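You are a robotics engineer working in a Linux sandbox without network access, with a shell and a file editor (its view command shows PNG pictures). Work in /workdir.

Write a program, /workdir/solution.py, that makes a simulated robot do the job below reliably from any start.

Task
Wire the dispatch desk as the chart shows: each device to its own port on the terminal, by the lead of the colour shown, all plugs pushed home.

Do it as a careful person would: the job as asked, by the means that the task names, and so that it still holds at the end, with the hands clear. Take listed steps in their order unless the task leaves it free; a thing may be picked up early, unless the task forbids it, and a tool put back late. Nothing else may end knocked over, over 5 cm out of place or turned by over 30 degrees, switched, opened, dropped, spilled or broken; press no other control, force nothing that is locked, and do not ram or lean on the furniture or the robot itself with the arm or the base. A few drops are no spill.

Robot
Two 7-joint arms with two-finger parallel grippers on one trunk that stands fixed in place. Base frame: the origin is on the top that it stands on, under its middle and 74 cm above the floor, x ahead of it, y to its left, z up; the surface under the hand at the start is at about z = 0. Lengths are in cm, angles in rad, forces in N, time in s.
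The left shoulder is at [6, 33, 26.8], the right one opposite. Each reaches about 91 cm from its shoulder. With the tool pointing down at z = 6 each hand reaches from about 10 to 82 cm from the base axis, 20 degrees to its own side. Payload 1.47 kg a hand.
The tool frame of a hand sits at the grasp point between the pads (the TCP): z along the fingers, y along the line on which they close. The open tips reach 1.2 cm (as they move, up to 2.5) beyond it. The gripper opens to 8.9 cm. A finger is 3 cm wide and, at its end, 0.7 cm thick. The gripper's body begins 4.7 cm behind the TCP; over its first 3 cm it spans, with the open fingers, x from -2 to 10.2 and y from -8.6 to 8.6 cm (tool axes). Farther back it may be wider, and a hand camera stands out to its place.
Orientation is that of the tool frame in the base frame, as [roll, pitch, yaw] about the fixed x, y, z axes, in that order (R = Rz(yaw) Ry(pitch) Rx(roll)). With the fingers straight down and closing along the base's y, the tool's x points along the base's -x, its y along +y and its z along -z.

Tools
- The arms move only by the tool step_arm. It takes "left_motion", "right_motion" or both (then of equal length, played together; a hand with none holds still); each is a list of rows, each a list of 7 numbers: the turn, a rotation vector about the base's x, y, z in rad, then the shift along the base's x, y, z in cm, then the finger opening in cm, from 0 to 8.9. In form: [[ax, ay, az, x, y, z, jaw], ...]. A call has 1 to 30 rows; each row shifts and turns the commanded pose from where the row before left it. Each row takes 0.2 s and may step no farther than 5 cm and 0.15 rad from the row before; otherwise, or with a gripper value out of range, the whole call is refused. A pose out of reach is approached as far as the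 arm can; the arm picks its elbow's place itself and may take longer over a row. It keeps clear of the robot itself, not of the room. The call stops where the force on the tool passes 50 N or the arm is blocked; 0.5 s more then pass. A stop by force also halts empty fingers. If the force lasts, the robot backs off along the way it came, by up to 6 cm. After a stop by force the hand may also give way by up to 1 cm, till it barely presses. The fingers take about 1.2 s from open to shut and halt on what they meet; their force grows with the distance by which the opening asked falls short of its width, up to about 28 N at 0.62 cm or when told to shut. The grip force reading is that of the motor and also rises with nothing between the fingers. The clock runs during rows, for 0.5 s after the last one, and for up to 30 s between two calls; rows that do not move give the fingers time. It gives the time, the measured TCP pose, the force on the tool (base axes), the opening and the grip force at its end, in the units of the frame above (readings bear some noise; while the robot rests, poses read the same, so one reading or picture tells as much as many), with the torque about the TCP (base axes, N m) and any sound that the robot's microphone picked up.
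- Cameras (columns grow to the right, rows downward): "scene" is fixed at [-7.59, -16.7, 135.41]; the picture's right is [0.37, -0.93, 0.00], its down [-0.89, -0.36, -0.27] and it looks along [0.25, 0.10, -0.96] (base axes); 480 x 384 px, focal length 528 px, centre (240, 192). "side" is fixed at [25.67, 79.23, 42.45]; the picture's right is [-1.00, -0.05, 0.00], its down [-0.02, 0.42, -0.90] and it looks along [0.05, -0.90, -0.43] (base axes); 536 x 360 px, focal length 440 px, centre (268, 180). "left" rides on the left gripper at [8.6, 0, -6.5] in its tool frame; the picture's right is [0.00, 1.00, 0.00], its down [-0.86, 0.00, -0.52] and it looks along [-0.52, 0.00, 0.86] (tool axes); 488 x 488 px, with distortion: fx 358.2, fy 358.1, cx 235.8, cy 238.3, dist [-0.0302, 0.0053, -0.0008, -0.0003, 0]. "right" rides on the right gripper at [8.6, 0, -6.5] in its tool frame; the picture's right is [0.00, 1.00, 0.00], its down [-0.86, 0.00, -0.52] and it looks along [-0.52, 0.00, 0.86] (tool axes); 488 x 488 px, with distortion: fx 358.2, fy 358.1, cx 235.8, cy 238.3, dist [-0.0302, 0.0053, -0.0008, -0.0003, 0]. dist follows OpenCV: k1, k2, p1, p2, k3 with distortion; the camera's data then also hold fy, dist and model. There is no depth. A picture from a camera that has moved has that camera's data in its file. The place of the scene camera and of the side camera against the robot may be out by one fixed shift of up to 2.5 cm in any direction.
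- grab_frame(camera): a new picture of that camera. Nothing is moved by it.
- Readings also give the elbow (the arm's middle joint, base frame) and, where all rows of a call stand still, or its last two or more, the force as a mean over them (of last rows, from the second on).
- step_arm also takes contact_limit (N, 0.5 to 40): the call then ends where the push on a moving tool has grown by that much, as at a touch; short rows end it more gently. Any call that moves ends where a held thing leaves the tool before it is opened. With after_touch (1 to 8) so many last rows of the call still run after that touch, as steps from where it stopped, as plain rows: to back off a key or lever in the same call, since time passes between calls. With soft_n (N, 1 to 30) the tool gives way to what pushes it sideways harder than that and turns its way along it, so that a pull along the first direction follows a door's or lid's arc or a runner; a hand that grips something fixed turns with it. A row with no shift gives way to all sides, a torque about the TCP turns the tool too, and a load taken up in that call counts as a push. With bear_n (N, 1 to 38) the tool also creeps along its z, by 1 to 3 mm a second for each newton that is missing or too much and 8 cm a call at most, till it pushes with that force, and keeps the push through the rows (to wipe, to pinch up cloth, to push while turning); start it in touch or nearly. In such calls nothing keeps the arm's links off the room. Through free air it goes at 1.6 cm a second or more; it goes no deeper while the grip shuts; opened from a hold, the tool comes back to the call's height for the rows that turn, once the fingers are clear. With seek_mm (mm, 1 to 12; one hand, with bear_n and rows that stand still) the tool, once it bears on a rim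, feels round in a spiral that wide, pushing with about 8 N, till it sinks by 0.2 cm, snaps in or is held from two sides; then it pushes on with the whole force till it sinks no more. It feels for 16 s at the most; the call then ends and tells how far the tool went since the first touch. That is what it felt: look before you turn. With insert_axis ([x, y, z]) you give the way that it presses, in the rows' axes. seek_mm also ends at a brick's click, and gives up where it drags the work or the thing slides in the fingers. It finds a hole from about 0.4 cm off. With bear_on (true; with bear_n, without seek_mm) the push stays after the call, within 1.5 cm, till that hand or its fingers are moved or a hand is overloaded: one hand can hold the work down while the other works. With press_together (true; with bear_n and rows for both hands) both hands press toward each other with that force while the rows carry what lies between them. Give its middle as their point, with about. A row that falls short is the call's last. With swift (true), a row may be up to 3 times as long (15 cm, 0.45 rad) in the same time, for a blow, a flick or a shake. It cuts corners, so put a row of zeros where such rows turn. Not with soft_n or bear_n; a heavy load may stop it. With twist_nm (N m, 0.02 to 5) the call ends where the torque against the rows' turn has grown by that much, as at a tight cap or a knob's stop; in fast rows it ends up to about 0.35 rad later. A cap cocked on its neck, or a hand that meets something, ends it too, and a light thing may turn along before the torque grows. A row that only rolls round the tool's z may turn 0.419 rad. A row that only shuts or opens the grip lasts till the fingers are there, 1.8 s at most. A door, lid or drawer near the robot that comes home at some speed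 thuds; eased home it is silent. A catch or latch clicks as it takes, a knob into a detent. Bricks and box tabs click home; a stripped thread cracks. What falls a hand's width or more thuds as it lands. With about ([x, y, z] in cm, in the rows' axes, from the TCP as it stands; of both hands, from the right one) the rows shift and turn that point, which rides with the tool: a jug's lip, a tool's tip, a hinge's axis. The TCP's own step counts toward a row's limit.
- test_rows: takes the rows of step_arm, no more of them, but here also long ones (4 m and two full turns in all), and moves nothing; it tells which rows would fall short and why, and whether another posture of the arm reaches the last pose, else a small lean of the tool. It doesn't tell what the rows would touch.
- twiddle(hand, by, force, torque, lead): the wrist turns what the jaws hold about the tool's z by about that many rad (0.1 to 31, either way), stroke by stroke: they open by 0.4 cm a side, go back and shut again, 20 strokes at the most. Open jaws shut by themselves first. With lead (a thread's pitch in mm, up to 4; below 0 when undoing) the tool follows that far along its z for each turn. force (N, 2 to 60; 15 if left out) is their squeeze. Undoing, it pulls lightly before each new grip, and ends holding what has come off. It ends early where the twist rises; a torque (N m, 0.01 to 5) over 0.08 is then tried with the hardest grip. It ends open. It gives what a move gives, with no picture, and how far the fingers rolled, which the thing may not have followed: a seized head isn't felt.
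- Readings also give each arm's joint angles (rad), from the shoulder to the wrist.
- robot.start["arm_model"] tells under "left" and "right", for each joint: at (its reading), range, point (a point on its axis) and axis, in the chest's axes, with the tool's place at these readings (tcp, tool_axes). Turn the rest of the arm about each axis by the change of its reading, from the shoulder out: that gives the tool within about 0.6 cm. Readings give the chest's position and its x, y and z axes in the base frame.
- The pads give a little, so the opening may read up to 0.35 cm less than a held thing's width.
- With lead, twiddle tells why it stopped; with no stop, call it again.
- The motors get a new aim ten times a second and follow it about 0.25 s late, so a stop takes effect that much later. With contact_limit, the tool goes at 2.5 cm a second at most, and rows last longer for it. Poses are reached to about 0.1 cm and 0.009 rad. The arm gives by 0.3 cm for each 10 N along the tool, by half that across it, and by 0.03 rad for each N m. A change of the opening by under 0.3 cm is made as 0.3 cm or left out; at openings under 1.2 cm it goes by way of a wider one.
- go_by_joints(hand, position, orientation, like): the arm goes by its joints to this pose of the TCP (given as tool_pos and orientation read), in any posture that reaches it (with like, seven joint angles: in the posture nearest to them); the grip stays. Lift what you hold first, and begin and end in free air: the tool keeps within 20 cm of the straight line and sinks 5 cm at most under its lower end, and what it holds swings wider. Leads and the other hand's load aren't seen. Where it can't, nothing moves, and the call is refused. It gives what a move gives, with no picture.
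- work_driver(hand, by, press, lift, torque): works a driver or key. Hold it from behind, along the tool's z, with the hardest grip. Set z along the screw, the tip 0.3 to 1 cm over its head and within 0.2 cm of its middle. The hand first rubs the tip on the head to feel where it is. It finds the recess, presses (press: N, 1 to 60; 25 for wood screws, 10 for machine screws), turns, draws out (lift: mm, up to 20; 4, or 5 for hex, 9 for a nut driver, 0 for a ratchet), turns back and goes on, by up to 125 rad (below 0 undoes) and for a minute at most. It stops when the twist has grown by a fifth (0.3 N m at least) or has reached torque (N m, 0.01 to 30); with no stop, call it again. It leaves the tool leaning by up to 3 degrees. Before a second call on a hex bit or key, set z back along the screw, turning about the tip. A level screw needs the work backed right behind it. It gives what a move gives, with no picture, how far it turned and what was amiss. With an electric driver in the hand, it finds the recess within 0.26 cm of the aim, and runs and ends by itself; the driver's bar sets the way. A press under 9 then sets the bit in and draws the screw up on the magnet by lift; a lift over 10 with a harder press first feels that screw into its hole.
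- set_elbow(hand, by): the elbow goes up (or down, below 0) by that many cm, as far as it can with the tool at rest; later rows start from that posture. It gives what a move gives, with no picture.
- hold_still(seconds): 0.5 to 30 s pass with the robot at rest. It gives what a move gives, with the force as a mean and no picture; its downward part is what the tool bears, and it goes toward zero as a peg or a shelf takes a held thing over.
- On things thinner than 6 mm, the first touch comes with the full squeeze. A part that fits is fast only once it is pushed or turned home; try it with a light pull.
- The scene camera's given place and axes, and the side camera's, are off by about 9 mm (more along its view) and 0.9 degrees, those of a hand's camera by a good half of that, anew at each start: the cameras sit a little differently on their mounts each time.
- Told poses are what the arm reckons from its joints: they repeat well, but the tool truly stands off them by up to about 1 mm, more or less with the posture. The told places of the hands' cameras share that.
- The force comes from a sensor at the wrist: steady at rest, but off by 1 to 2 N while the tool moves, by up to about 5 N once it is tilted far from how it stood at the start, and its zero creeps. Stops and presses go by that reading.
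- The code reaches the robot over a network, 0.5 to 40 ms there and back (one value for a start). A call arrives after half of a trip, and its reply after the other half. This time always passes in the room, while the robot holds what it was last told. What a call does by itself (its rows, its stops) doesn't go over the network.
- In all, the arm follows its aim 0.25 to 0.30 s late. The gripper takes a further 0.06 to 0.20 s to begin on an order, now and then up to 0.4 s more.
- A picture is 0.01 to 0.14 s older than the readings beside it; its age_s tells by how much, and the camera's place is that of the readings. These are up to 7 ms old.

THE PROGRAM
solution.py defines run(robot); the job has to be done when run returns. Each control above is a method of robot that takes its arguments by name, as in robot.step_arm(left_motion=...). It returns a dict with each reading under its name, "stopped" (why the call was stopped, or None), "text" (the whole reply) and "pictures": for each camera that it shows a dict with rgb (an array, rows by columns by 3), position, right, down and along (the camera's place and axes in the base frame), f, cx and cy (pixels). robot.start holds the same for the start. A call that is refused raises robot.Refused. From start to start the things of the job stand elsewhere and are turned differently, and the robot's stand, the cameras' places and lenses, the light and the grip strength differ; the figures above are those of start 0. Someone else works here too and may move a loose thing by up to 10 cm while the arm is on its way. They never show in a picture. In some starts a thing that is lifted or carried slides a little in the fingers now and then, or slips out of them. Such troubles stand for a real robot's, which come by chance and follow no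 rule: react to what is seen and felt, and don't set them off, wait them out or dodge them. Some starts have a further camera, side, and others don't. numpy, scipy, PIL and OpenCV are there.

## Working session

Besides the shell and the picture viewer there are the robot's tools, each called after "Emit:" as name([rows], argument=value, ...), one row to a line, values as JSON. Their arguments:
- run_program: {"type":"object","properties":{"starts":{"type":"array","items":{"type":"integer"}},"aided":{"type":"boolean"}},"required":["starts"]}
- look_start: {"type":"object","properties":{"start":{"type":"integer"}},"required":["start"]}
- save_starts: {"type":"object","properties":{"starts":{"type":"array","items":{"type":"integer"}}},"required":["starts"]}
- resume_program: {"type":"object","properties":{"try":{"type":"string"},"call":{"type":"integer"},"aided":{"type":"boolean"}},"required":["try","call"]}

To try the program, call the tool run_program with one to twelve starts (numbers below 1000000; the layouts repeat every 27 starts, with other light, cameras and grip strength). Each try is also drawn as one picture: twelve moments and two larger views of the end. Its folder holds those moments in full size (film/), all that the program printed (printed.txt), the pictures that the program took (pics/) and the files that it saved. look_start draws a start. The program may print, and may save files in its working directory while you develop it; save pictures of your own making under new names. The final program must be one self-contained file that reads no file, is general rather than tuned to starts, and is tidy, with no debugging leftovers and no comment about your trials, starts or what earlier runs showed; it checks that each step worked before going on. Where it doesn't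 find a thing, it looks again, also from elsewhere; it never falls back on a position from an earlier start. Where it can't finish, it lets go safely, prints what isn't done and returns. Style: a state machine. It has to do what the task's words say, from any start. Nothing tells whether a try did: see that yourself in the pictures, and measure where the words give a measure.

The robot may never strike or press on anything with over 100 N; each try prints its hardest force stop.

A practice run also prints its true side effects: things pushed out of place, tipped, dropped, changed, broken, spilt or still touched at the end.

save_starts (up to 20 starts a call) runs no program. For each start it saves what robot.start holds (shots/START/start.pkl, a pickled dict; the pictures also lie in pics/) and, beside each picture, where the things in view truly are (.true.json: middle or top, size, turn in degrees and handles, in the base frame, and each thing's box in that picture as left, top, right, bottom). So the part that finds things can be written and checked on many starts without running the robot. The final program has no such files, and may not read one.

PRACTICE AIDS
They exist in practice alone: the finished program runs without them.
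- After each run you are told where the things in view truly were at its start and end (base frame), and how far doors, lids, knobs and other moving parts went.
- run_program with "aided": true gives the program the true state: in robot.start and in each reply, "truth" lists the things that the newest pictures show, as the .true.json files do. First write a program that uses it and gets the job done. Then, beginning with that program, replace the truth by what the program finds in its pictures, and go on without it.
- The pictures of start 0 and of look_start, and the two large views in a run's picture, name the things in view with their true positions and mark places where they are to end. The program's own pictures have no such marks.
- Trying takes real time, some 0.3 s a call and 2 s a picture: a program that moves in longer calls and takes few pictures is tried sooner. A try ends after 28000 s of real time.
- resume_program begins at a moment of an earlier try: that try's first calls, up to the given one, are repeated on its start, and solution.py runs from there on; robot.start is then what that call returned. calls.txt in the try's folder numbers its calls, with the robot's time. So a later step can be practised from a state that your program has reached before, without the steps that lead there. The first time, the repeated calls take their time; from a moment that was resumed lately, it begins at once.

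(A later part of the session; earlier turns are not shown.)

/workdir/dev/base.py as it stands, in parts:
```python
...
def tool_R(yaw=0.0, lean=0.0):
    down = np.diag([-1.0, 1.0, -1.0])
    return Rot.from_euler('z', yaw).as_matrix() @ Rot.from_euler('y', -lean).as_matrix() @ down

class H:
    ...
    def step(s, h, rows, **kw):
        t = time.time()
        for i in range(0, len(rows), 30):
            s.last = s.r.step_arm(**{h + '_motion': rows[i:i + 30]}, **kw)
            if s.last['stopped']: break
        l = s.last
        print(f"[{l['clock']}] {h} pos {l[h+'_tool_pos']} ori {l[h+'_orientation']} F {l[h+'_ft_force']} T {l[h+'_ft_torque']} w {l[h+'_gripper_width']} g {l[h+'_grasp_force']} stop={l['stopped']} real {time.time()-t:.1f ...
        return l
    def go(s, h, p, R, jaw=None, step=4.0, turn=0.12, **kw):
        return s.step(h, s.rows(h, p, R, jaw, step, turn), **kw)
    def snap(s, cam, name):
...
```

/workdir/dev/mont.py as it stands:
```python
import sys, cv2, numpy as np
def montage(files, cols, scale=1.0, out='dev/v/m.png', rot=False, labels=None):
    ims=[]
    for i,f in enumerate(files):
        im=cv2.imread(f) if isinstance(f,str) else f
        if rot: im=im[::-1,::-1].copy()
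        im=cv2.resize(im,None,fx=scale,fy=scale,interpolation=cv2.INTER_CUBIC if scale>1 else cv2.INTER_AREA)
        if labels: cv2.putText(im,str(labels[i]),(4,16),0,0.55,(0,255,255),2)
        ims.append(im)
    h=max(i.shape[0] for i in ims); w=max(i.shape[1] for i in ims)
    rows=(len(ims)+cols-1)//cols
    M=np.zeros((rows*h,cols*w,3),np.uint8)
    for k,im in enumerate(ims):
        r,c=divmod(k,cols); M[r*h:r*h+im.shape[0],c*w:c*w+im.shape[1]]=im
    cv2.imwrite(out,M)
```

View /workdir/dev/v/a.png

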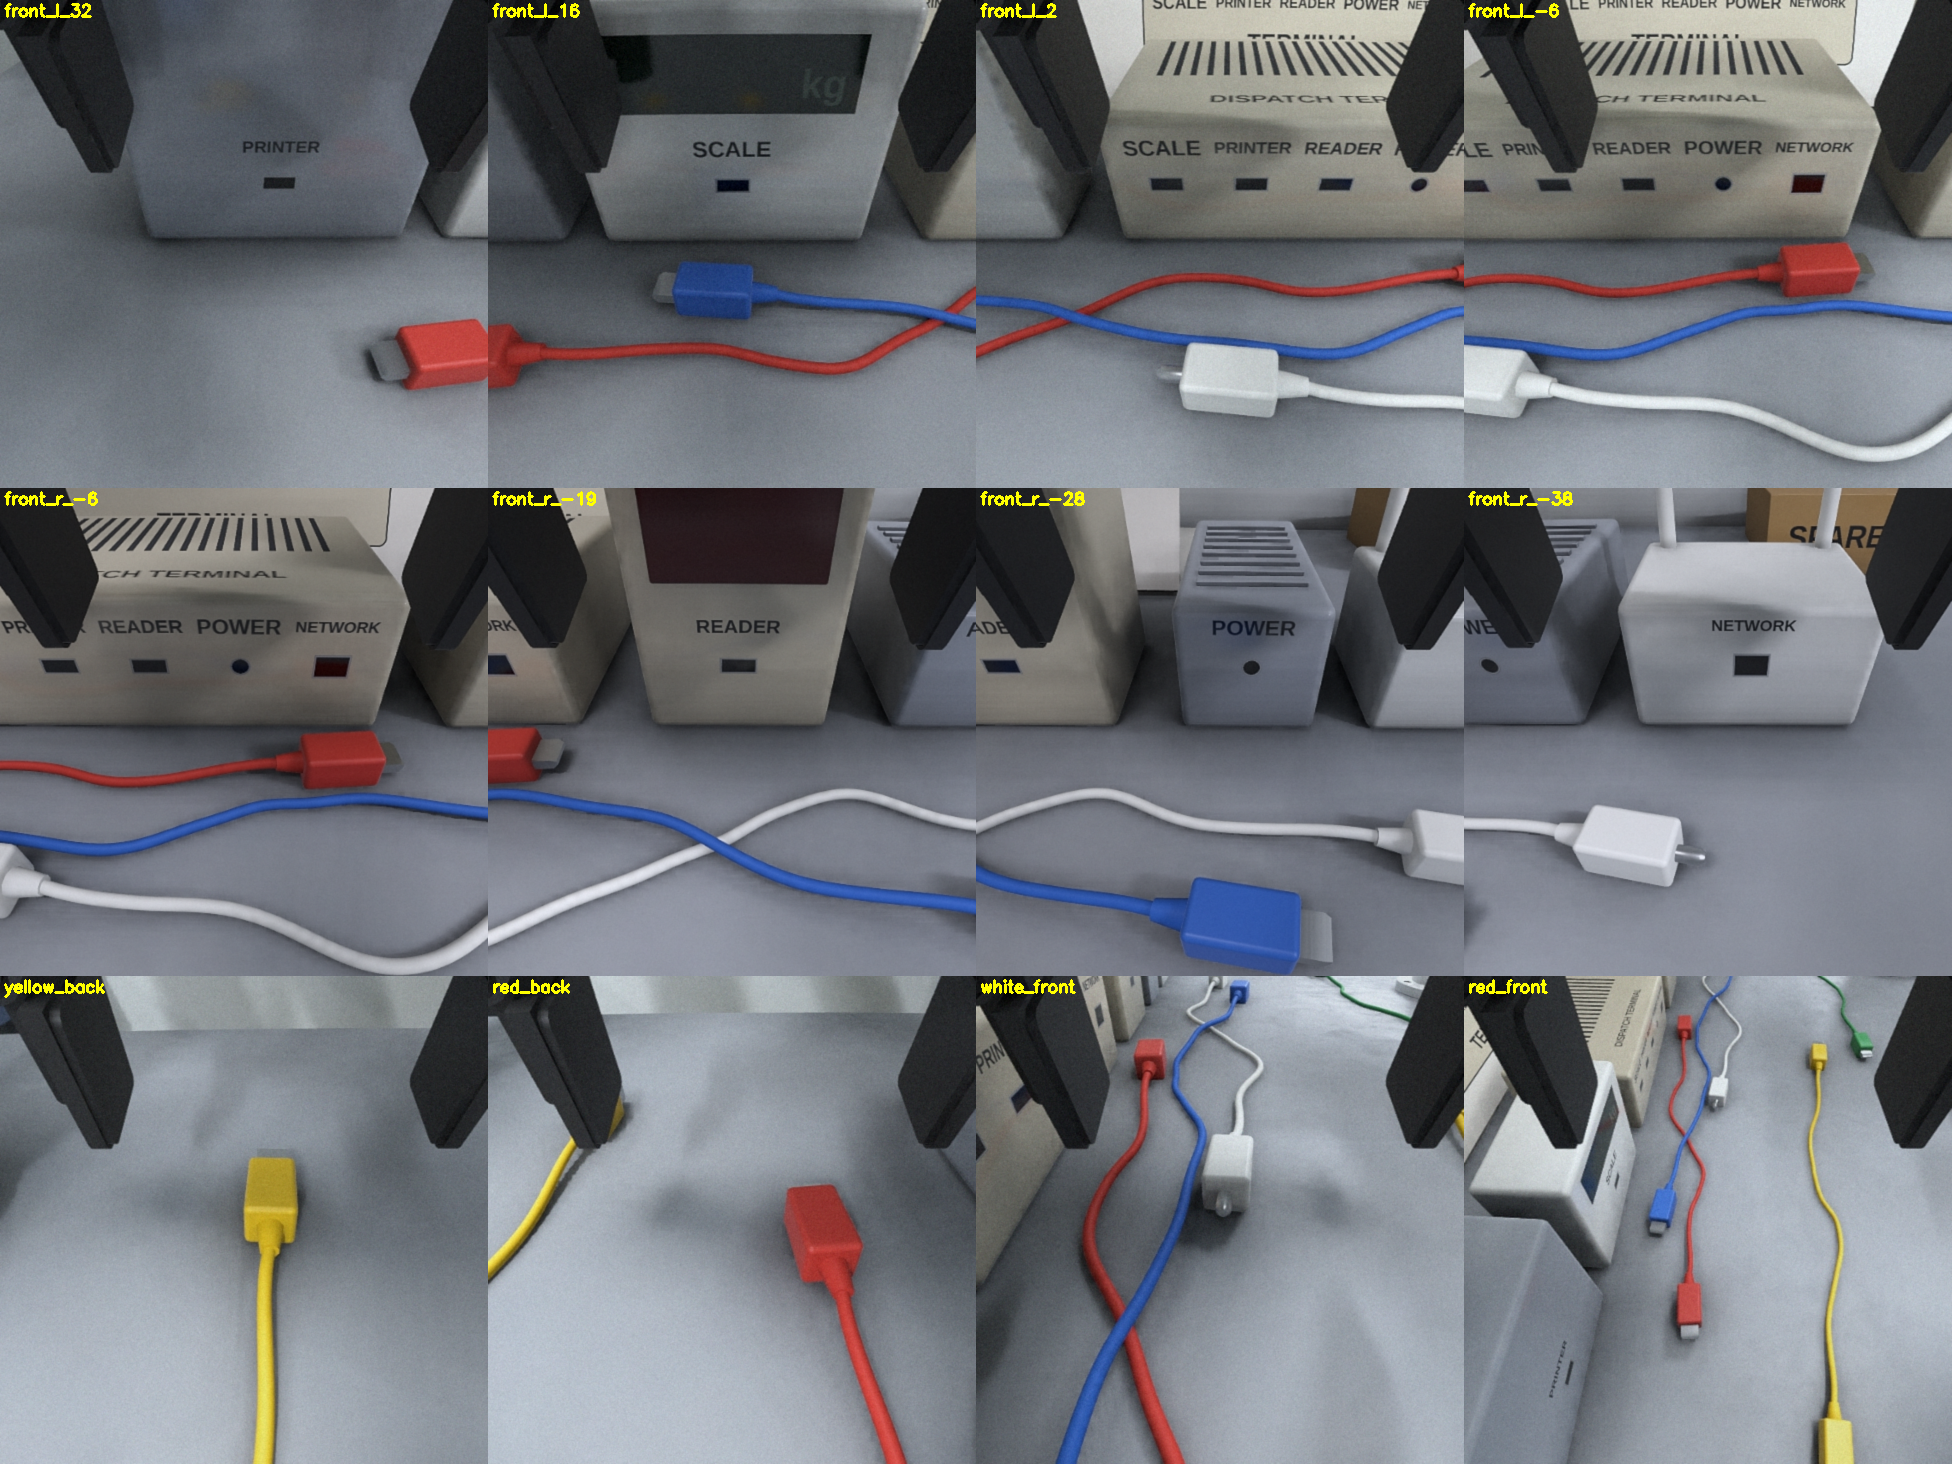

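```bash
cd /workdir; cat > dev/geo.py <<'E'
import numpy as np, cv2, pickle, json
class Cam:
    def __init__(s,p):
        s.p=np.array(p['position'],float); s.R=np.array([p['right'],p['down'],p['along']],float)
        u,_,vt=np.linalg.svd(s.R); s.R=u@vt
        s.K=np.array([[p['f'],0,p['cx']],[0,p.get('fy',p['f']),p['cy']],[0,0,1.]])
        s.d=np.array(p.get('dist',np.zeros(5)),float); s.rgb=p.get('rgb')
    def proj(s,X):
        X=np.asarray(X,float); sh=X.shape[:-1]
        c=(X.reshape(-1,3)-s.p)@s.R.T
        x=c[:,0]/c[:,2]; y=c[:,1]/c[:,2]; r2=x*x+y*y
        k1,k2,p1,p2,k3=s.d
        k=1+r2*(k1+r2*(k2+r2*k3))
        xd=x*k+2*p1*x*y+p2*(r2+2*x*x); yd=y*k+p1*(r2+2*y*y)+2*p2*x*y
        return np.stack([xd*s.K[0,0]+s.K[0,2],yd*s.K[1,1]+s.K[1,2]],-1).reshape(*sh,2)
    def ray(s,uv):
        uv=np.asarray(uv,float); sh=uv.shape[:-1]
        n=cv2.undistortPoints(uv.reshape(-1,1,2),s.K,s.d).reshape(-1,2)
        d=np.c_[n,np.ones(len(n))]@s.R
        return (d/np.linalg.norm(d,axis=1,keepdims=True)).reshape(*sh,3)
    def hit(s,uv,axis,val):
        d=s.ray(uv); t=(val-s.p[axis])/d[...,axis]
        return s.p+d*t[...,None]
def load(f):
    d=pickle.load(open(f,'rb')); c=Cam(d['pic']); c.state=d.get('state'); c.truth=d.get('truth'); return c
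def loadpic(stem):
    p=json.load(open(stem+'.json')); p['rgb']=cv2.imread(stem+'.png')[...,::-1].copy(); return Cam(p)
def warp(c,X):
    uv=c.proj(X).astype(np.float32)
    return cv2.remap(c.rgb,uv[...,0],uv[...,1],cv2.INTER_CUBIC)
def front(c,x,y0,y1,z0,z1,res=0.025):
    Y,Z=np.meshgrid(np.arange(y1,y0,-res),np.arange(z1,z0,-res))
    return warp(c,np.stack([np.full_like(Y,x),Y,Z],-1))
def top(c,z,x0,x1,y0,y1,res=0.05):
    Y,X=np.meshgrid(np.arange(y1,y0,-res),np.arange(x1,x0,-res))
    return warp(c,np.stack([X,Y,np.full_like(Y,z)],-1))
def tri(cs,uvs):
    A=np.zeros((3,3));b=np.zeros(3)
    for c,uv in zip(cs,uvs):
        d=c.ray(uv); M=np.eye(3)-np.outer(d,d); A+=M; b+=M@c.p
    return np.linalg.solve(A,b)
E
python3 - <<'E'
import sys; sys.path.insert(0,'/workdir/dev')
from geo import *
d='/workdir/runs/003_start0/'
L=lambda n: load(d+n+'.pkl')
f=lambda u,v,col,row: (487-(u-488*col),487-(v-488*row))
a,b=L('front_l_2'),L('front_l_-6')
for p,q in [((1251,184),(1554,184)),((1335,184),(1638,184)),((1419,184),(1723,184))]:
    print(tri([a,b],[f(*p,2,0),f(*q,3,0)]))
print(a.hit(f(1250,237,2,0),2,0.), L('front_l_32').hit(f(280,237,0,0),2,0.),L('front_l_16').hit(f(730,239,1,0),2,0.))
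print(L('front_r_-6').hit(f(200,724,0,1),2,0.),L('front_r_-19').hit(f(740,724,1,1),2,0.),L('front_r_-28').hit(f(1250,726,2,1),2,0.),L('front_r_-38').hit(f(1750,724,3,1),2,0.))
a,b=L('front_r_-28'),L('front_r_-38')
print(tri([a,b],[f(1251,667,2,1),f(1489,665,3,1)]))
ims=[]
for n,y in [('front_l_32',32),('front_l_16',16),('front_l_2',2),('front_r_-6',-6),('front_r_-19',-19),('front_r_-28',-28),('front_r_-38',-38)]:
    im=front(L(n),40.3,y-10,y+10,-1,9,0.03)[...,::-1].copy()
    for k in range(-10,11):
        cv2.line(im,(int((10-k)/0.03),0),(int((10-k)/0.03),8),(0,255,255)); 
        if k%2==0: cv2.putText(im,str(y+k),(int((10-k)/0.03)-8,20),0,0.4,(0,255,255))
    for z in range(0,9):
        cv2.line(im,(0,int((9-z)/0.03)),(8,int((9-z)/0.03)),(0,255,255)); cv2.putText(im,str(z),(10,int((9-z)/0.03)+4),0,0.4,(0,255,255))
    ims.append(im)
from mont import *
montage(ims,3,1.0,'/workdir/dev/v/a.png')
E
```

```text
[38.82783281  0.88194379  3.59144637]
[38.84749772 -2.6964923   3.57676573]
[38.83896886 -6.2999471   3.59262551]
[3.94591105e+01 7.39309556e-01 1.77635684e-15] [39.35352344 30.5173033   0.        ] [ 3.93846033e+01  1.65031833e+01 -1.77635684e-15]
[39.4171055  -3.41599489  0.        ] [ 39.42822741 -19.04284924   0.        ] [ 39.37225892 -29.18166864   0.        ] [ 3.93842755e+01 -3.97693864e+01  1.77635684e-15]
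[ 38.17175151 -28.95489545   4.2786636 ]
```

View /workdir/dev/v/a.png

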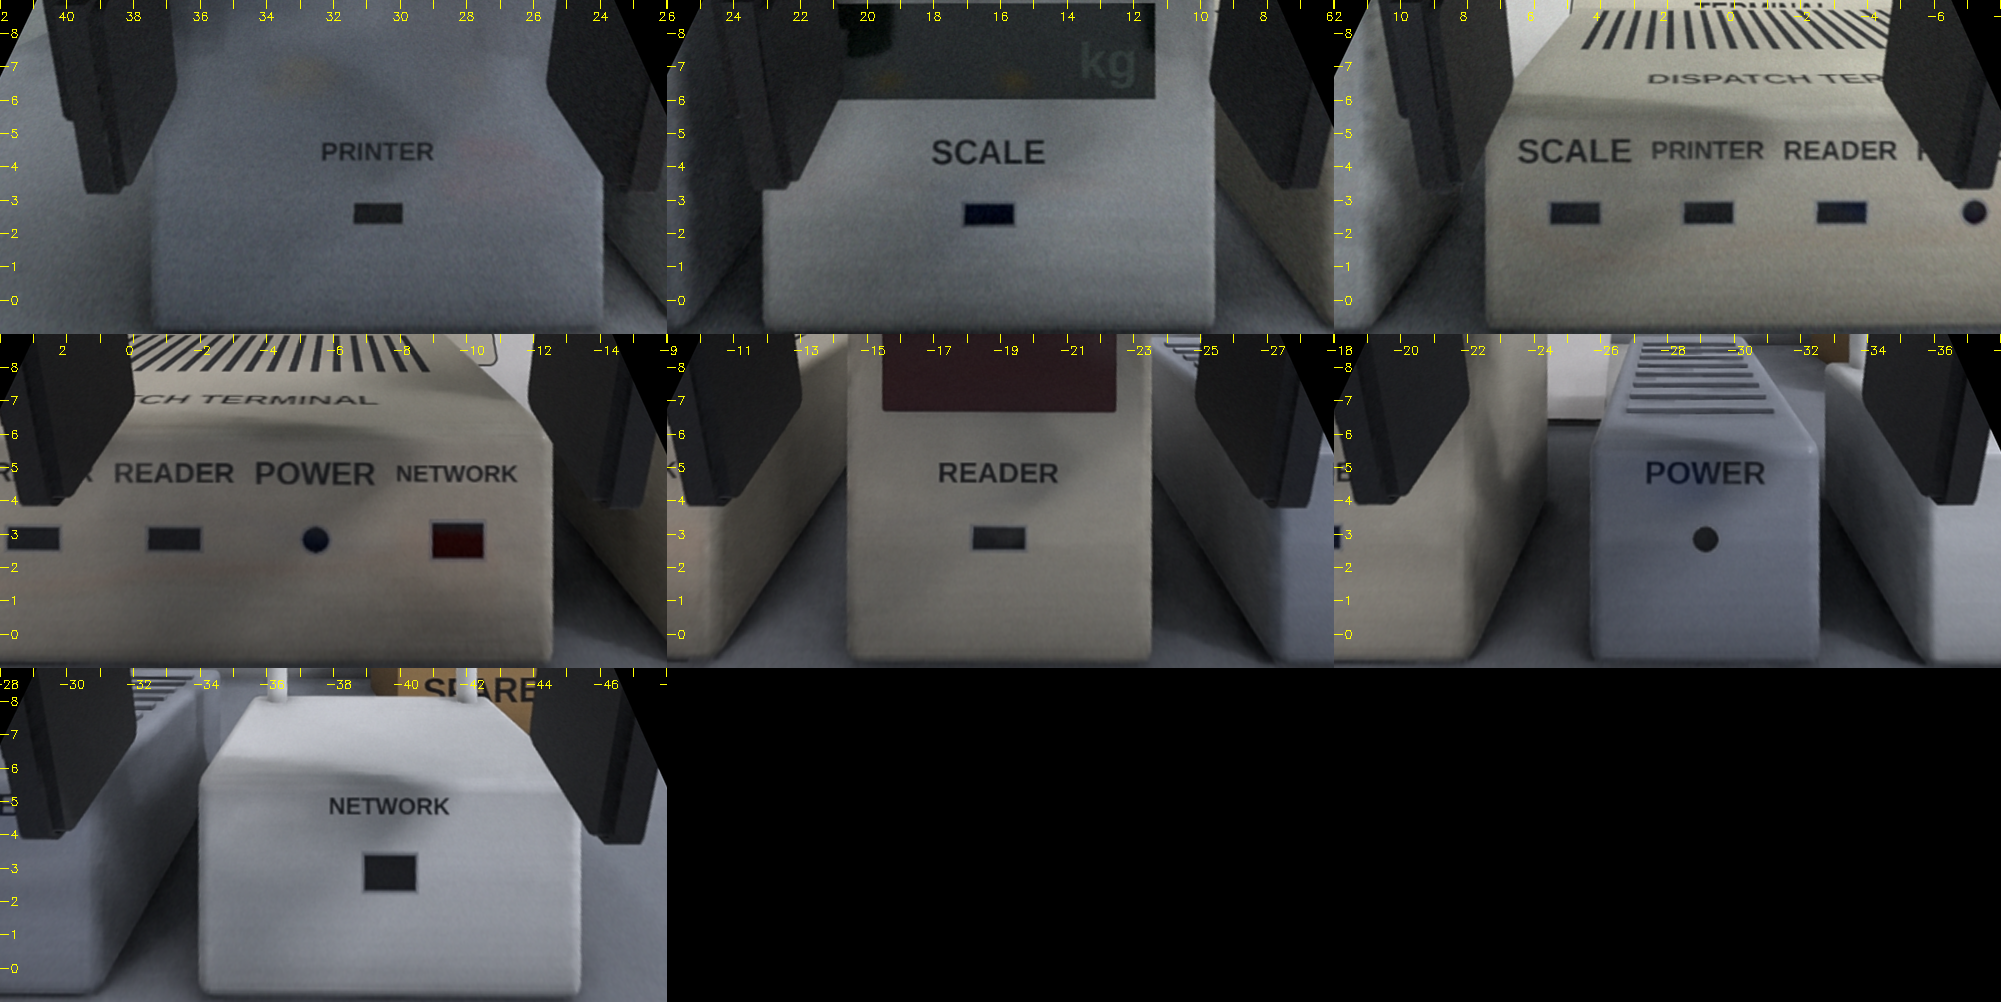

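```bash
cd /workdir; cat dev/base.py > solution.py; cat >> solution.py <<'E'

def RR(yaw, lean, roll=0):
    return Rot.from_euler('z', np.radians(yaw)).as_matrix() @ Rot.from_euler('x', np.radians(roll)).as_matrix() @ tool_R(0, np.radians(lean))

def run(robot):
    h = H(robot)
    h.go('right', [30, -40, 30], tool_R())
    for hand, sg in (('left', 1), ('right', -1)):
        h.go(hand, [27, sg * 8, 14], RR(0, 0))
        h.go(hand, [24, sg * 50, 12], RR(sg*60, 0))
        for j in (8.9, 7, 5, 3.5, 2.6, 1.7, 0):
            h.jaw[hand] = j
            h.step(hand, [[0, 0, 0, 0, 0, 0, j]] * 4)
            h.snap(hand, f'jaw_{hand}_{j}')
        h.go(hand, [27, sg * 20, 20], RR(0, 0), 8.9)
        k = 0
        for cam_at, yaw, lean, roll in [((24, -2.5, 14), 0, 20, 0), ((22, 2, 12), 0, 30, 0), ((22, -7, 12), 0, 30, 0), ((20, -2.5, 22), 0, 10, 0), ((24, -2.5-sg*10, 14), sg*35, 20, 0),
                                        ((24, -2.5+sg*8, 14), -sg*25, 20, 0), ((26, -2.5-sg*16, 14), sg*55, 20, 0), ((20, -2.5, 8), 0, 48, 0), ((28, -2.5, 24), 0, -10, 0),
                                        ((22, -6, 15), 0, 20, 25), ((22, 1, 15), 0, 20, -25), ((26, -2.5, 11), 0, 15, 0)]:
            R = RR(yaw, lean, roll)
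            p = np.array(cam_at) - R @ np.array([8.6, 0, -6.5])
            h.go(hand, p, R)
            h.snap(hand, f'ba_{hand}_{k}'); k += 1
        h.go(hand, [30, sg * 40, 30], tool_R())
    h.go('left', [28, 10, 12], RR(90, 0), 2.6)
    h.go('right', [26, -12, 16], RR(0, 0))
    h.go('right', [28, -12, 16], RR(35, 30))
    h.snap('right', 'other_0')
    h.snap('side', 'side_0')
    h.go('left', [26, 45, 12], RR(90, 0), 2.6)
    h.snap('side', 'side_1')
    h.go('left', [26, 45, 12], RR(0, 0), 2.6)
    h.snap('side', 'side_2')
    h.go('left', [26, 45, 12], RR(90, 0), 8.9)
    h.snap('side', 'side_3')
E
```

```text
(no output)
```

Emit:
run_program(starts=[0,27,54], aided=true)

```text
start 0: the program ran to its end; ended at 115 s after 96 calls; force stops 0; side effects: none; picture: runs/004_start0/film.png
truly, at the start (base frame, cm): blue lead middle [33.5, -5.5, 0.5]; blue plug middle [35.4, 17.7, 0.8], turned -6.0 degrees; blue plug middle [30.3, -28.5, 0.8], turned 171.0 degrees; green lead middle [17.1, -25.1, 0.3]; green plug middle [14.7, -7.3, 0.8], turned 8.0 degrees; green plug middle [19.5, -42.9, 0.8], turned -172.0 degrees; red lead middle [34.5, 8.3, 0.3]; red plug middle [32.4, 26.0, 0.8], turned 6.0 degrees; red plug middle [36.4, -9.5, 0.8], turned -175.0 degrees; white lead middle [32.3, -16.5, 0.3]; white plug middle [31.5, 2.5, 0.8], turned -6.0 degrees; white plug middle [32.6, -35.4, 0.8], turned 170.0 degrees; yellow lead middle [21.5, 15.0, 0.3]; yellow plug middle [22.7, 34.6, 0.8], turned -4.0 degrees; yellow plug middle [20.2, -4.6, 0.8], turned 176.0 degrees; wiring chart middle [64.2, -3.5, 13.3], turned -92.0 degrees
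truly, at the end (base frame, cm): blue lead middle [33.5, -5.5, 0.5]; blue plug middle [35.4, 17.7, 0.8], turned -6.0 degrees; green lead middle [17.1, -25.1, 0.3]; green plug middle [14.7, -7.3, 0.8], turned 8.0 degrees; red lead middle [34.5, 8.3, 0.3]; red plug middle [32.4, 26.0, 0.8], turned 6.0 degrees; red plug middle [36.4, -9.5, 0.8], turned -175.0 degrees; white lead middle [32.3, -16.5, 0.3]; white plug middle [31.5, 2.5, 0.8], turned -6.0 degrees; white plug middle [32.6, -35.4, 0.8], turned 170.0 degrees; yellow lead middle [21.5, 15.0, 0.3]; yellow plug middle [22.7, 34.6, 0.8], turned -4.0 degrees; yellow plug middle [20.2, -4.6, 0.8], turned 176.0 degrees; ticket roll middle [62.0, 48.0, 4.0], turned -90.0 degrees; wiring chart middle [64.2, -3.5, 13.3], turned -92.0 degrees; ticket roll middle [62.5, 41.0, 4.0], turned -90.0 degrees
5] ori [-3.135, 0.175, -3.133] F [0.0, 0.0, -0.1] T [0.01, -0.01, 0.0] w 8.88 g 0.1 stop=None real 1.7
snap ba_right_3 real 0.9
[75.8] right pos [32.48, 1.61, 10.85] ori [3.138, 0.353, 2.527] F [-0.2, -0.5, 0.2] T [0.07, 0.0, 0.03] w 8.88 g 0.0 stop=None real 2.1
snap ba_right_4 real 0.9
[78.2] right pos [33.39, -6.2, 10.84] ori [3.14, 0.349, -2.707] F [0.1, 0.1, 0.2] T [-0.02, 0.02, 0.0] w 8.88 g 0.0 stop=None real 3.8
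snap ba_right_5 real 1.1
[81.3] right pos [31.96, 5.14, 10.83] ori [3.14, 0.346, 2.182] F [0.1, 0.1, -0.4] T [-0.02, 0.0, 0.0] w 8.88 g 0.0 stop=None real 4.1
snap ba_right_6 real 1.0
[83.7] right pos [30.57, -2.51, 10.0] ori [-3.136, 0.839, -3.136] F [-0.5, 0.4, -0.5] T [-0.02, -0.11, -0.02] w 8.88 g 0.0 stop=None real 3.7
snap ba_right_7 real 1.1
[86.1] right pos [35.39, -2.49, 16.17] ori [3.14, -0.173, -3.14] F [0.2, -0.2, -0.2] T [0.03, 0.04, 0.0] w 8.88 g 0.0 stop=None real 4.1
snap ba_right_8 real 0.9
[88.8] right pos [32.37, -4.63, 12.16] ori [2.679, 0.311, 2.987] F [-0.2, -0.2, 0.3] T [0.02, -0.01, 0.01] w 8.88 g 0.1 stop=None real 4.3
snap ba_right_9 real 1.1
[91.8] right pos [32.35, -0.37, 12.08] ori [-2.675, 0.316, -2.986] F [-0.4, 0.1, 0.0] T [-0.02, -0.05, 0.02] w 8.88 g 0.1 stop=None real 5.1
snap ba_right_10 real 0.9
[94.1] right pos [35.85, -2.51, 7.02] ori [3.14, 0.258, 3.14] F [-0.2, 0.2, 0.2] T [-0.02, -0.02, 0.0] w 8.88 g 0.0 stop=None real 2.8
snap ba_right_11 real 1.1
[97.3] right pos [29.97, -39.94, 29.94] ori [3.138, 0.002, 3.14] F [0.2, -0.1, -0.2] T [0.0, 0.02, 0.01] w 8.88 g 0.1 stop=None real 4.0
[100.8] left pos [27.98, 9.99, 11.94] ori [3.14, -0.002, -1.569] F [0.1, 0.6, -0.4] T [-0.09, 0.02, 0.01] w 2.61 g 0.1 stop=None real 4.2
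[103.3] right pos [25.97, -11.97, 16.04] ori [-3.136, 0.0, 3.14] F [0.0, -0.1, 0.0] T [0.01, 0.0, 0.01] w 8.88 g 0.1 stop=None real 3.4
[105.4] right pos [27.97, -11.95, 15.96] ori [3.14, 0.527, -2.527] F [-0.5, 0.0, 0.2] T [0.01, -0.05, -0.01] w 8.88 g 0.0 stop=None real 2.7
snap other_0 real 0.9
snap side_0 real 0.5
[107.8] left pos [25.99, 44.97, 11.95] ori [3.138, -0.005, -1.569] F [0.0, 0.3, -0.5] T [-0.05, 0.01, 0.0] w 2.61 g 0.0 stop=None real 3.2
snap side_1 real 0.9
[111.2] left pos [26.07, 45.01, 11.94] ori [-3.136, 0.009, 3.14] F [-0.2, 0.6, -0.2] T [-0.1, -0.03, 0.01] w 2.61 g 0.1 stop=None real 4.4
snap side_2 real 0.6
[114.6] left pos [25.9, 44.99, 11.96] ori [3.14, 0.002, -1.567] F [0.2, 0.5, 0.0] T [-0.09, 0.03, 0.0] w 8.88 g 0.0 stop=None real 4.0
snap side_3 real 0.9

start 27: the program ran to its end; ended at 113 s after 96 calls; force stops 0; side effects: none; picture: runs/004_start27/film.png
truly, at the start (base frame, cm): blue lead middle [33.5, -5.5, 0.5]; blue plug middle [35.4, 17.7, 0.8], turned -6.0 degrees; blue plug middle [30.3, -28.5, 0.8], turned 171.0 degrees; green lead middle [17.1, -25.1, 0.3]; green plug middle [14.7, -7.3, 0.8], turned 8.0 degrees; green plug middle [19.5, -42.9, 0.8], turned -172.0 degrees; red lead middle [34.5, 8.3, 0.3]; red plug middle [32.4, 26.0, 0.8], turned 6.0 degrees; red plug middle [36.4, -9.5, 0.8], turned -175.0 degrees; white lead middle [32.3, -16.5, 0.3]; white plug middle [31.5, 2.5, 0.8], turned -6.0 degrees; white plug middle [32.6, -35.4, 0.8], turned 170.0 degrees; yellow lead middle [21.5, 15.0, 0.3]; yellow plug middle [22.7, 34.6, 0.8], turned -4.0 degrees; yellow plug middle [20.2, -4.6, 0.8], turned 176.0 degrees; wiring chart middle [64.2, -3.5, 13.3], turned -92.0 degrees
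truly, at the end (base frame, cm): blue lead middle [33.5, -5.5, 0.5]; blue plug middle [35.4, 17.7, 0.8], turned -6.0 degrees; blue plug middle [30.3, -28.5, 0.8], turned 171.0 degrees; green lead middle [17.1, -25.1, 0.3]; green plug middle [14.7, -7.3, 0.8], turned 8.0 degrees; green plug middle [19.5, -42.9, 0.8], turned -172.0 degrees; red lead middle [34.5, 8.3, 0.3]; red plug middle [32.4, 26.0, 0.8], turned 6.0 degrees; red plug middle [36.4, -9.5, 0.8], turned -175.0 degrees; white lead middle [32.3, -16.5, 0.3]; white plug middle [31.5, 2.5, 0.8], turned -6.0 degrees; white plug middle [32.6, -35.4, 0.8], turned 170.0 degrees; yellow lead middle [21.5, 15.0, 0.3]; yellow plug middle [22.7, 34.6, 0.8], turned -4.0 degrees; yellow plug middle [20.2, -4.6, 0.8], turned 176.0 degrees; wiring chart middle [64.2, -3.5, 13.3], turned -92.0 degrees
129, 0.178, -3.136] F [0.1, -0.2, 0.5] T [0.04, 0.01, 0.0] w 8.84 g 0.1 stop=None real 1.4
snap ba_right_3 real 0.9
[77.3] right pos [32.42, 1.58, 10.81] ori [3.133, 0.349, 2.524] F [0.2, -0.1, 0.7] T [0.02, 0.06, -0.01] w 8.84 g 0.1 stop=None real 3.0
snap ba_right_4 real 1.2
[79.7] right pos [33.33, -6.21, 10.78] ori [-3.14, 0.352, -2.704] F [-0.2, 0.0, 0.5] T [-0.03, 0.01, -0.02] w 8.84 g 0.1 stop=None real 3.1
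snap ba_right_5 real 0.9
[82.7] right pos [31.85, 5.11, 10.78] ori [-3.14, 0.346, 2.185] F [0.2, -0.4, 0.7] T [0.05, 0.04, -0.01] w 8.84 g 0.0 stop=None real 3.8
snap ba_right_6 real 1.2
[85.1] right pos [30.62, -2.6, 10.09] ori [3.136, 0.836, -3.14] F [0.2, 0.2, 0.4] T [-0.05, 0.09, -0.02] w 8.84 g 0.0 stop=None real 4.0
snap ba_right_7 real 0.9
[87.5] right pos [35.29, -2.49, 16.15] ori [-3.135, -0.175, 3.14] F [0.0, -0.2, 0.3] T [0.03, 0.0, -0.02] w 8.84 g 0.1 stop=None real 3.4
snap ba_right_8 real 0.9
[89.6] right pos [32.29, -4.66, 12.09] ori [2.677, 0.316, 2.986] F [-0.1, 0.1, 0.8] T [-0.05, 0.03, -0.02] w 8.84 g 0.1 stop=None real 3.3
snap ba_right_9 real 1.2
[91.9] right pos [32.3, -0.32, 12.15] ori [-2.679, 0.317, -2.99] F [-0.3, -0.3, 0.4] T [0.03, 0.01, 0.02] w 8.84 g 0.0 stop=None real 2.9
snap ba_right_10 real 1.0
[93.3] right pos [36.02, -2.52, 7.04] ori [-3.14, 0.264, 3.14] F [0.0, -0.2, 0.6] T [0.02, 0.04, -0.01] w 8.84 g 0.1 stop=None real 2.0
snap ba_right_11 real 1.0
[96.5] right pos [29.93, -39.98, 29.9] ori [3.134, -0.005, -3.138] F [0.1, -0.5, 0.4] T [0.06, 0.01, -0.02] w 8.84 g 0.1 stop=None real 4.3
[99.8] left pos [27.99, 9.95, 11.93] ori [3.137, 0.003, -1.569] F [0.6, 0.2, -0.4] T [-0.02, 0.1, 0.0] w 2.64 g 0.0 stop=None real 4.5
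[102.0] right pos [25.97, -11.97, 15.97] ori [-3.138, 0.004, 3.141] F [0.2, 0.2, 0.9] T [-0.02, 0.04, -0.01] w 8.84 g 0.0 stop=None real 2.8
[104.0] right pos [28.01, -11.99, 15.99] ori [-3.141, 0.519, -2.525] F [0.1, 0.1, 0.2] T [-0.02, 0.04, 0.0] w 8.84 g 0.1 stop=None real 2.7
snap other_0 real 1.0
snap side_0 real 0.7
[106.4] left pos [26.03, 44.98, 12.01] ori [-3.14, -0.004, -1.573] F [0.6, 0.2, -0.2] T [-0.03, 0.09, 0.0] w 2.64 g 0.0 stop=None real 2.8
snap side_1 real 0.7
[109.8] left pos [26.08, 45.02, 11.99] ori [-3.135, 0.007, -3.136] F [0.5, -0.3, -0.4] T [0.04, 0.07, 0.0] w 2.64 g 0.0 stop=None real 4.3
snap side_2 real 0.9
[113.2] left pos [25.92, 44.99, 11.98] ori [3.137, 0.004, -1.571] F [-0.1, -0.1, -0.3] T [0.01, -0.02, 0.0] w 8.84 g 0.0 stop=None real 3.9
snap side_3 real 0.7

start 54: the program ran to its end; ended at 117 s after 96 calls; force stops 0; side effects: none; picture: runs/004_start54/film.png
truly, at the start (base frame, cm): blue lead middle [33.5, -5.5, 0.5]; blue plug middle [35.4, 17.7, 0.8], turned -6.0 degrees; blue plug middle [30.3, -28.5, 0.8], turned 171.0 degrees; green lead middle [17.1, -25.1, 0.3]; green plug middle [14.7, -7.3, 0.8], turned 8.0 degrees; green plug middle [19.5, -42.9, 0.8], turned -172.0 degrees; red lead middle [34.5, 8.3, 0.3]; red plug middle [32.4, 26.0, 0.8], turned 6.0 degrees; red plug middle [36.4, -9.5, 0.8], turned -175.0 degrees; white lead middle [32.3, -16.5, 0.3]; white plug middle [31.5, 2.5, 0.8], turned -6.0 degrees; white plug middle [32.6, -35.4, 0.8], turned 170.0 degrees; yellow lead middle [21.5, 15.0, 0.3]; yellow plug middle [22.7, 34.6, 0.8], turned -4.0 degrees; yellow plug middle [20.2, -4.6, 0.8], turned 176.0 degrees; wiring chart middle [64.2, -3.6, 13.3], turned -92.0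 degrees
truly, at the end (base frame, cm): blue lead middle [33.5, -5.5, 0.5]; blue plug middle [35.4, 17.7, 0.8], turned -6.0 degrees; blue plug middle [30.3, -28.5, 0.8], turned 171.0 degrees; green lead middle [17.1, -25.1, 0.3]; green plug middle [14.7, -7.3, 0.8], turned 8.0 degrees; green plug middle [19.5, -42.9, 0.8], turned -172.0 degrees; red lead middle [34.5, 8.3, 0.3]; red plug middle [32.4, 26.0, 0.8], turned 6.0 degrees; red plug middle [36.4, -9.5, 0.8], turned -175.0 degrees; white lead middle [32.3, -16.5, 0.3]; white plug middle [31.5, 2.5, 0.8], turned -6.0 degrees; white plug middle [32.6, -35.4, 0.8], turned 170.0 degrees; yellow lead middle [21.5, 15.0, 0.3]; yellow plug middle [22.7, 34.6, 0.8], turned -4.0 degrees; yellow plug middle [20.2, -4.6, 0.8], turned 176.0 degrees; ticket roll middle [62.0, 48.0, 4.0], turned -90.0 degrees
, -0.1, -0.4] T [0.02, -0.11, 0.02] w 8.88 g 0.2 stop=None real 1.7
snap ba_right_3 real 0.9
[81.0] right pos [32.52, 1.61, 10.96] ori [-3.14, 0.351, 2.529] F [-1.0, 0.0, -0.5] T [-0.02, -0.17, 0.05] w 8.88 g 0.2 stop=None real 2.4
snap ba_right_4 real 0.9
[83.5] right pos [33.29, -6.21, 10.8] ori [-3.14, 0.349, -2.698] F [-1.5, 0.5, -1.2] T [-0.04, -0.27, -0.04] w 8.88 g 0.1 stop=None real 3.9
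snap ba_right_5 real 1.2
[86.5] right pos [31.94, 5.12, 10.77] ori [3.138, 0.347, 2.174] F [-0.4, -0.5, -0.3] T [0.06, -0.08, 0.05] w 8.88 g 0.0 stop=None real 4.2
snap ba_right_6 real 1.0
[88.9] right pos [30.63, -2.55, 10.06] ori [-3.138, 0.835, -3.14] F [-3.4, 1.1, -2.2] T [-0.08, -0.61, -0.09] w 8.88 g 0.0 stop=None real 3.3
snap ba_right_7 real 1.1
[91.4] right pos [35.36, -2.46, 16.02] ori [-3.14, -0.175, -3.14] F [0.1, -0.3, -0.4] T [0.03, 0.01, -0.02] w 8.88 g 0.1 stop=None real 3.3
snap ba_right_8 real 1.0
[93.2] right pos [32.19, -4.68, 12.21] ori [2.672, 0.313, 2.985] F [-2.5, 1.1, -1.2] T [-0.06, -0.36, -0.2] w 8.88 g 0.0 stop=None real 2.4
snap ba_right_9 real 1.1
[95.4] right pos [32.28, -0.37, 12.17] ori [-2.676, 0.318, -2.986] F [-0.8, -0.3, -1.0] T [-0.01, -0.17, 0.08] w 8.88 g 0.1 stop=None real 2.8
snap ba_right_10 real 1.4
[96.9] right pos [36.08, -2.49, 6.92] ori [-3.138, 0.264, -3.138] F [-1.4, 0.4, -0.5] T [-0.05, -0.21, 0.0] w 8.88 g 0.0 stop=None real 1.9
snap ba_right_11 real 1.0
[100.1] right pos [29.89, -40.02, 29.91] ori [3.14, 0.0, -3.14] F [-0.3, 0.2, -0.2] T [-0.02, -0.05, 0.0] w 8.88 g 0.1 stop=None real 4.3
[103.6] left pos [27.97, 9.98, 11.99] ori [-3.136, -0.002, -1.573] F [-0.2, 0.5, 0.4] T [-0.06, -0.02, 0.0] w 2.56 g 0.1 stop=None real 4.8
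[105.8] right pos [25.98, -11.98, 15.99] ori [-3.14, -0.005, 3.14] F [-0.1, -0.2, 0.3] T [0.04, -0.02, 0.0] w 8.88 g 0.0 stop=None real 3.1
[107.8] right pos [28.13, -11.95, 15.96] ori [3.136, 0.522, -2.529] F [-2.6, 1.1, -1.4] T [-0.06, -0.42, -0.16] w 8.88 g 0.0 stop=None real 2.7
snap other_0 real 1.1
snap side_0 real 1.0
[110.3] left pos [25.96, 44.93, 12.01] ori [3.14, -0.009, -1.571] F [-0.1, 0.2, 0.2] T [-0.03, -0.02, 0.01] w 2.56 g 0.0 stop=None real 3.4
snap side_1 real 1.0
[113.7] left pos [26.03, 45.17, 12.03] ori [3.141, 0.01, -3.14] F [0.0, 0.6, 0.4] T [-0.09, -0.02, 0.0] w 2.56 g 0.1 stop=None real 4.8
snap side_2 real 0.7
[117.1] left pos [26.05, 45.0, 12.03] ori [3.138, -0.004, -1.569] F [0.1, -0.2, 0.1] T [0.04, 0.02, 0.0] w 8.88 g 0.1 stop=None real 4.6
snap side_3 real 1.0
```

```bash
cd /workdir; ls runs
```

```text
003_start0
004_start0
004_start27
004_start54
```

```bash
cd /workdir; python3 -c "
import sys; sys.path.insert(0,'dev')
from mont import *
d='runs/004_start0/'
ims=[cv2.imread(d+f'jaw_left_{j}.png')[::-1,::-1][:240] for j in (8.9,5,3.5,2.6,1.7,0)]
ims+=[cv2.imread('runs/004_start27/'+f'jaw_right_{j}.png')[::-1,::-1][:240] for j in (8.9,2.6,0)]
ims=[np.ascontiguousarray((255*(i/255.)**0.7).astype(np.uint8)) for i in ims]
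montage(ims,3,1.35,'dev/v/a.png')
montage([d+k+'.png' for k in ('side_1','side_2','side_3','other_0')],2,1.5,'dev/v/b.png')
"
```

```text
(no output)
```

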